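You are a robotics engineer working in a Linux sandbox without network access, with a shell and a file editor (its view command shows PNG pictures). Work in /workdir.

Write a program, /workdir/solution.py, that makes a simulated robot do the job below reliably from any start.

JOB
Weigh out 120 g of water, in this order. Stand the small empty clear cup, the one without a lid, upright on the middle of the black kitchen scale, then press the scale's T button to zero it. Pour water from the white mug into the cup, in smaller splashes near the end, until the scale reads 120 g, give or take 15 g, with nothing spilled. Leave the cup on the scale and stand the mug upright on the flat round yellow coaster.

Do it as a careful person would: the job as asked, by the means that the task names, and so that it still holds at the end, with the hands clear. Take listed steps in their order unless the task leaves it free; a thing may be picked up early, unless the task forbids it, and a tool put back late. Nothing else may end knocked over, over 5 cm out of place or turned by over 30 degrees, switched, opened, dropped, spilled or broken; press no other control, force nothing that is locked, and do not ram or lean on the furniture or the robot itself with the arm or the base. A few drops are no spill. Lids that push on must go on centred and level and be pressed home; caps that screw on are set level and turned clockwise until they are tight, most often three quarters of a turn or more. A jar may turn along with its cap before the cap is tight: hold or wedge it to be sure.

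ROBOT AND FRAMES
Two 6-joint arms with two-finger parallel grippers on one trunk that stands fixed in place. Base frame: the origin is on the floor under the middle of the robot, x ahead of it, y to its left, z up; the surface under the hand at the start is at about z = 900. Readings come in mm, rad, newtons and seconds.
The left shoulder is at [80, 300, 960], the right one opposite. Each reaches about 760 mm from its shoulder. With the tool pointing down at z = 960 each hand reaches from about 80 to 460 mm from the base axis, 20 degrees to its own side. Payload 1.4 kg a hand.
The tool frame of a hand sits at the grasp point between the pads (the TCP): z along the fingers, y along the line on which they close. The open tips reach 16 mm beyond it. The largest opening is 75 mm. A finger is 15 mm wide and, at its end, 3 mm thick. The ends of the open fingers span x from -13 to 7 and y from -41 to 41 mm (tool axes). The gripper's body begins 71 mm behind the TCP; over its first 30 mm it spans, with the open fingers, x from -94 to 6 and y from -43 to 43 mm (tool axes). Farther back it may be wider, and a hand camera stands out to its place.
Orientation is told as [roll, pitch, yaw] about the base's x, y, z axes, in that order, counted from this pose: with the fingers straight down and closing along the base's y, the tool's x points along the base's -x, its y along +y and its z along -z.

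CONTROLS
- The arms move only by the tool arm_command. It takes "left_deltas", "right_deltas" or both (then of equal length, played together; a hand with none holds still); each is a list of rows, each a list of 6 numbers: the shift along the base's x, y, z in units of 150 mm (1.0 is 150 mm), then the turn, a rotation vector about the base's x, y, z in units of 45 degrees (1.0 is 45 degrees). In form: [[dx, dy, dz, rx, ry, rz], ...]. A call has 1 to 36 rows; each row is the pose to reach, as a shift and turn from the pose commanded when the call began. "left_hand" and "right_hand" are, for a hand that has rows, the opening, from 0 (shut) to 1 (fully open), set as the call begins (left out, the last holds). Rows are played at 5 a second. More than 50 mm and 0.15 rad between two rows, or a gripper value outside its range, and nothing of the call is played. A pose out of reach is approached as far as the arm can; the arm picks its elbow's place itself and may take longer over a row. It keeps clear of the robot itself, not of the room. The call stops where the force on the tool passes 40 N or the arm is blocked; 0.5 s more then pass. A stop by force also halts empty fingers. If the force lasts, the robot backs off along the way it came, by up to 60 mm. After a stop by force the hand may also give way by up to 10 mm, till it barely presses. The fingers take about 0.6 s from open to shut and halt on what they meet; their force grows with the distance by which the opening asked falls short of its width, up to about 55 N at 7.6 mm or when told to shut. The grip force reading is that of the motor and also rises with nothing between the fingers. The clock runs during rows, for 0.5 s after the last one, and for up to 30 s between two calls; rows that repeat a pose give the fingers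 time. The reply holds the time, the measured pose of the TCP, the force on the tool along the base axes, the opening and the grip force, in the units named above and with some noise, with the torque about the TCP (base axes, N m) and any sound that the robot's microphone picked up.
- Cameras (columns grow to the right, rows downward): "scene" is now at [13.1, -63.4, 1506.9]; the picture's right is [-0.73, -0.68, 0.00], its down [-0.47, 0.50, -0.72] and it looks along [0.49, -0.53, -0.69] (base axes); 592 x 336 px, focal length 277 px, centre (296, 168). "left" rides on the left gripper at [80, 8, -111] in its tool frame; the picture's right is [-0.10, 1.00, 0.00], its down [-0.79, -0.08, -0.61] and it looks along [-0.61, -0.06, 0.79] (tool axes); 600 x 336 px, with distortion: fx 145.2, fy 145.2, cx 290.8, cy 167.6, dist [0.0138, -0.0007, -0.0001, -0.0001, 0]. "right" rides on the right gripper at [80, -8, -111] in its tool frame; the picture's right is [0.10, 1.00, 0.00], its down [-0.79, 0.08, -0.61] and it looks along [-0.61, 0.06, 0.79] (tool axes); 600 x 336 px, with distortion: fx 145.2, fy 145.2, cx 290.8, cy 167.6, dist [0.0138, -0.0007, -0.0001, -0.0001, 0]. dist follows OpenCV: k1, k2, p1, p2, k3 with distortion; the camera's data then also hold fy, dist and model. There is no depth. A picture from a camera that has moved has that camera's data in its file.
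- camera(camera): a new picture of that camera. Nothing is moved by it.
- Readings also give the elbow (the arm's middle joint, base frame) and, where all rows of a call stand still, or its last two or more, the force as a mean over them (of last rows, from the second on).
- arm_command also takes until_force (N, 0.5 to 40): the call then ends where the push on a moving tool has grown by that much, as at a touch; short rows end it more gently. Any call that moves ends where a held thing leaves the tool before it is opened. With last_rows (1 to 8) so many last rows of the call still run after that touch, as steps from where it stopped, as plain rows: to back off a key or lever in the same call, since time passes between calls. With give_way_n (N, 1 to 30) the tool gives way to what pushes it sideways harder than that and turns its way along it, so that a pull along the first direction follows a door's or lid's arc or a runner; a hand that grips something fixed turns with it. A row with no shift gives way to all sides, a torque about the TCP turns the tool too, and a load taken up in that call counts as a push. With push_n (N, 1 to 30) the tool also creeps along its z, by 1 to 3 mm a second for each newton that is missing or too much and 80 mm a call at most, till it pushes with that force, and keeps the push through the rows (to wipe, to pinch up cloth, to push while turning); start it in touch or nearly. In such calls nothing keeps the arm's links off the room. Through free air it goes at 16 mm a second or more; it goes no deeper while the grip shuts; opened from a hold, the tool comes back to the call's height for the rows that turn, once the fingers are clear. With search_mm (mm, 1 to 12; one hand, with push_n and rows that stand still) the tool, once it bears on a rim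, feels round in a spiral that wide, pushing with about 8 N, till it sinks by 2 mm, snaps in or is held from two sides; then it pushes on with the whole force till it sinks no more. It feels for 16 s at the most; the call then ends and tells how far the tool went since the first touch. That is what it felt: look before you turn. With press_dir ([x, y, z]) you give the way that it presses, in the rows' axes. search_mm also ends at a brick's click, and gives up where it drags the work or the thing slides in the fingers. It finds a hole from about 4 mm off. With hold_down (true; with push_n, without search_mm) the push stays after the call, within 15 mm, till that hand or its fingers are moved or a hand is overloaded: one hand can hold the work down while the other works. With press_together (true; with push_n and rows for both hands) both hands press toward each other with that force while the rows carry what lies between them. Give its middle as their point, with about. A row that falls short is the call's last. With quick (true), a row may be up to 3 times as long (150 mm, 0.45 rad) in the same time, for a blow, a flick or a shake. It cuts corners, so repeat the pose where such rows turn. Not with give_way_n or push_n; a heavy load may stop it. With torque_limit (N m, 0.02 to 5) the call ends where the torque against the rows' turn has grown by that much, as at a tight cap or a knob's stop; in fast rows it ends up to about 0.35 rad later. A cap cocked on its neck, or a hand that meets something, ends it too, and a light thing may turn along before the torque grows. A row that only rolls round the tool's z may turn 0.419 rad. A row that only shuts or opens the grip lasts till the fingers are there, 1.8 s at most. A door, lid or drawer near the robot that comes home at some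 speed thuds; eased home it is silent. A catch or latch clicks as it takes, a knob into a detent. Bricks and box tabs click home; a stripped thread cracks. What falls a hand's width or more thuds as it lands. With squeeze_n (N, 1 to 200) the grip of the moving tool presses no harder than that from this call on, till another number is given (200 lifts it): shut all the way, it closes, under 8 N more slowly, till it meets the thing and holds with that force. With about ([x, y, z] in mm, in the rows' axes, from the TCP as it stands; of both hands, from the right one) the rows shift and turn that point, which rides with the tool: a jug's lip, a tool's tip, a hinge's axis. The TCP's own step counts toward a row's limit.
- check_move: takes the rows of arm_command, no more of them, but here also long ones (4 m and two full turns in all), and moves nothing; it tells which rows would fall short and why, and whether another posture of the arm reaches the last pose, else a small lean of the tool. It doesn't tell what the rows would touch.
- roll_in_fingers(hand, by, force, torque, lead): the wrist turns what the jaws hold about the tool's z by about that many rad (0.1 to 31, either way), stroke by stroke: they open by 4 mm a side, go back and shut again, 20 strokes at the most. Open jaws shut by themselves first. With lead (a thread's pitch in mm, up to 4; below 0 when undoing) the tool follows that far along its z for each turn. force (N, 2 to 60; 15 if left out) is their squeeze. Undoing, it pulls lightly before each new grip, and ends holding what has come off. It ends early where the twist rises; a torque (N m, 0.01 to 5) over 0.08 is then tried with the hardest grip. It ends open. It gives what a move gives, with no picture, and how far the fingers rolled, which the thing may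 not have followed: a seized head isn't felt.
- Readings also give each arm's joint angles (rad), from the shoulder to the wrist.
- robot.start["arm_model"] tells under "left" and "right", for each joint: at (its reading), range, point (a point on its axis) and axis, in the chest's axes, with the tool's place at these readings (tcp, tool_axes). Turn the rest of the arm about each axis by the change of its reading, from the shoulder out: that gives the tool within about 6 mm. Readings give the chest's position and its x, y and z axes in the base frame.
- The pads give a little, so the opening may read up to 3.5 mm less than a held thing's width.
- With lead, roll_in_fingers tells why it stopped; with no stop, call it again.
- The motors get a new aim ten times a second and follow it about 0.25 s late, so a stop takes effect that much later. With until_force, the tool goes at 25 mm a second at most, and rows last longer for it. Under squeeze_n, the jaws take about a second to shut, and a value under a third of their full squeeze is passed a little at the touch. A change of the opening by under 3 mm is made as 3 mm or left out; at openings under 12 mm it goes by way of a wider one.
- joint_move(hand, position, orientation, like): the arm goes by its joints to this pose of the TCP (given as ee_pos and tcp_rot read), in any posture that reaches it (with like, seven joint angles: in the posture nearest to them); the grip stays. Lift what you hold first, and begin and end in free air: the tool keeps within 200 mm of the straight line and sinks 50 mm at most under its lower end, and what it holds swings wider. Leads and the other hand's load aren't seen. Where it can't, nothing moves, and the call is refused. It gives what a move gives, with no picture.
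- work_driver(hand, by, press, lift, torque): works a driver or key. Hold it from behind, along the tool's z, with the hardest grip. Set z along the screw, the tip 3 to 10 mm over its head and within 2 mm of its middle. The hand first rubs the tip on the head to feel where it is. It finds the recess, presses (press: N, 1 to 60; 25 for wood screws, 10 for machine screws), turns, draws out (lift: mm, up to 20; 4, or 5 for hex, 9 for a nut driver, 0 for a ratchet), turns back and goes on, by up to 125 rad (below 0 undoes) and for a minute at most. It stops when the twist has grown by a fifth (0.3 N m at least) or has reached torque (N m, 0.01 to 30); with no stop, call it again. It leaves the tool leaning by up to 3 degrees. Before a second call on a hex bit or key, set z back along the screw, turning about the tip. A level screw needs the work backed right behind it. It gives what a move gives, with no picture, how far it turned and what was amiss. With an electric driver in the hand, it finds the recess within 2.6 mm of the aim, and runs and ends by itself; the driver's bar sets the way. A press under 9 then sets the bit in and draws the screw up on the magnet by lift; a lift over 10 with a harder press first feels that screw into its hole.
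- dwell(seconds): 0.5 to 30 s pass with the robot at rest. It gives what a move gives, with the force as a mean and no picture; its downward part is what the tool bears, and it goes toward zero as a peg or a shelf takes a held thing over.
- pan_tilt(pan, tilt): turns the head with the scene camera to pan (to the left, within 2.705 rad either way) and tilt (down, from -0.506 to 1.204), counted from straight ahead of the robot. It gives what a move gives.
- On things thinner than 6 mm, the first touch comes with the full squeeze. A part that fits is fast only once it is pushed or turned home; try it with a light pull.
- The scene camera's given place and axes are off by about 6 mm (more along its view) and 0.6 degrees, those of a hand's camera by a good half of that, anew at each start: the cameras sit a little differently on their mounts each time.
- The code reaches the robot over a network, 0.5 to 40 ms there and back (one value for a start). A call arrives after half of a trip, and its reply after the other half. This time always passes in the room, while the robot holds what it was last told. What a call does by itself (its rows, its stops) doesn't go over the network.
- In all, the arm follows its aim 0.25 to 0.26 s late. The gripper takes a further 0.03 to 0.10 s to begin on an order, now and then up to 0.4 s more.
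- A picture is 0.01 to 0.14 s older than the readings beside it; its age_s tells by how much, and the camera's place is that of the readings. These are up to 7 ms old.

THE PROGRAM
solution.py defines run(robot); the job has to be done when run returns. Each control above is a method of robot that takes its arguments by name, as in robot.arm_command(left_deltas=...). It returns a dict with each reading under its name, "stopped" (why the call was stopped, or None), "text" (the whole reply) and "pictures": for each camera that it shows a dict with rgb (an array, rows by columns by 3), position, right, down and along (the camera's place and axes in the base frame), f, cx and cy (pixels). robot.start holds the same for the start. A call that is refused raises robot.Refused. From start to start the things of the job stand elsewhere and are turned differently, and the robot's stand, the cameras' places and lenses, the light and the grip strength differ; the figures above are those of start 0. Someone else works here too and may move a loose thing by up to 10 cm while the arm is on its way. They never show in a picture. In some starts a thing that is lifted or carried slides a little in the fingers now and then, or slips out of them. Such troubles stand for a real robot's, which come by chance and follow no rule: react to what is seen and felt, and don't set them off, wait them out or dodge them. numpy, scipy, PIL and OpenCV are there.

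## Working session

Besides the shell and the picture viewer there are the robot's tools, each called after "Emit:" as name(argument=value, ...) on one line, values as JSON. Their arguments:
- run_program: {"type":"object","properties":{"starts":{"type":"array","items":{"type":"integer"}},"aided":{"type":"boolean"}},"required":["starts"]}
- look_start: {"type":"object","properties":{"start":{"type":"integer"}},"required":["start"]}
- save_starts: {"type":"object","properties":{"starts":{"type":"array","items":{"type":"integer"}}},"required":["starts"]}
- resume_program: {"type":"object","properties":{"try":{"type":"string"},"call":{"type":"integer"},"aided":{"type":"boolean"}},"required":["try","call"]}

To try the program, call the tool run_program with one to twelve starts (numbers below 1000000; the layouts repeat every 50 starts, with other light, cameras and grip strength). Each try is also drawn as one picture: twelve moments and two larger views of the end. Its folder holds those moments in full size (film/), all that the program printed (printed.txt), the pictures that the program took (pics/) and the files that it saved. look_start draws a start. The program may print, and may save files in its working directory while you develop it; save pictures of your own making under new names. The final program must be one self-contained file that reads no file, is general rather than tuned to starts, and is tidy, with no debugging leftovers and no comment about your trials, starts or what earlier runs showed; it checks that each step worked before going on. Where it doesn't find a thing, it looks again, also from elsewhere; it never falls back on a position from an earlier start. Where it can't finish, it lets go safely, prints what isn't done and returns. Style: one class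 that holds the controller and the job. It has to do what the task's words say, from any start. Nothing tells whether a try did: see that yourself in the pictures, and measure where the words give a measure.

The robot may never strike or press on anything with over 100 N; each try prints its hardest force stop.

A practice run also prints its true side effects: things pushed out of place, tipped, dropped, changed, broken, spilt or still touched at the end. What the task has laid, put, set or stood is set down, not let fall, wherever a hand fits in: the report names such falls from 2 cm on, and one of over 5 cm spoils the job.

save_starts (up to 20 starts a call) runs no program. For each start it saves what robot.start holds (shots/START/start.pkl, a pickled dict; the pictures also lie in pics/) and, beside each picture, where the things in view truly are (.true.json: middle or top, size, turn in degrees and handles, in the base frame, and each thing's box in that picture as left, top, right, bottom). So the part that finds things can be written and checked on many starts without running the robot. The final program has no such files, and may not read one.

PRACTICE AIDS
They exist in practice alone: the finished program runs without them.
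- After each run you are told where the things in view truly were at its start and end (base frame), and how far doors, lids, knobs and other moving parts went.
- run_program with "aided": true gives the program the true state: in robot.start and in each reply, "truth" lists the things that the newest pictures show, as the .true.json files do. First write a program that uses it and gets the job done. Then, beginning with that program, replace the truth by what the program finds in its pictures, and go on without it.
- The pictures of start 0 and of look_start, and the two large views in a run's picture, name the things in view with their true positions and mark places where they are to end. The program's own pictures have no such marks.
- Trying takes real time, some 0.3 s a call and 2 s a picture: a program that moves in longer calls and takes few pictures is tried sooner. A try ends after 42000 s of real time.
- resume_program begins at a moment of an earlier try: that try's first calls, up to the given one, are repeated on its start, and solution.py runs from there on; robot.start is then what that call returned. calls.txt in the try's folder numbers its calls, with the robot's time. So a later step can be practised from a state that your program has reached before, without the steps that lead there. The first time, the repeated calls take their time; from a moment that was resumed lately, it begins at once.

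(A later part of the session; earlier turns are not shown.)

View /workdir/pics/pour_259.png

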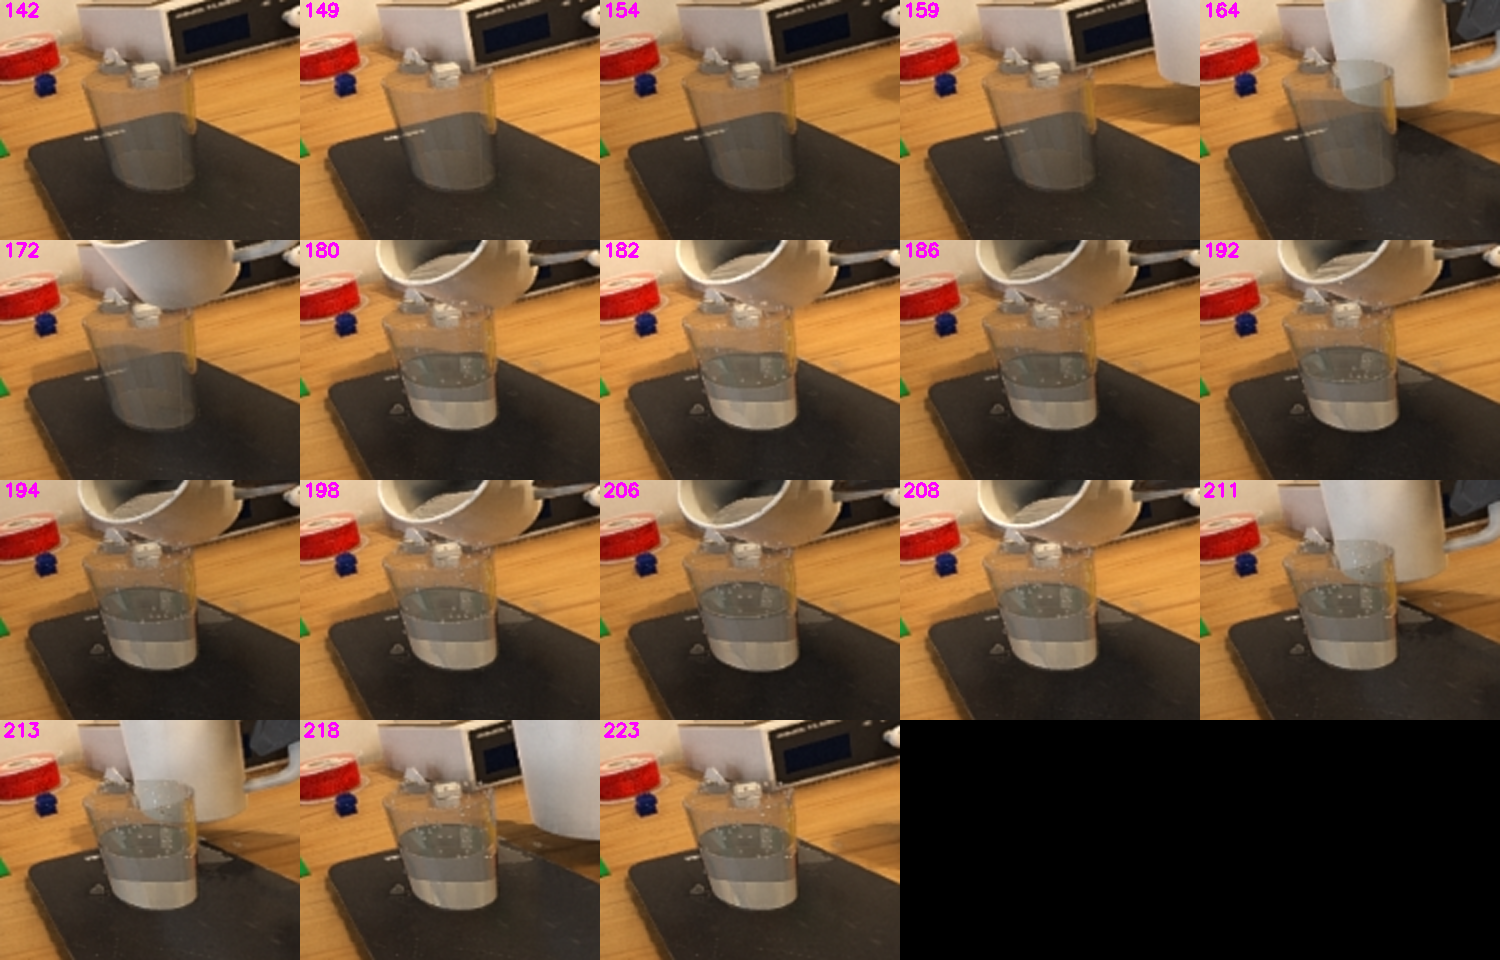

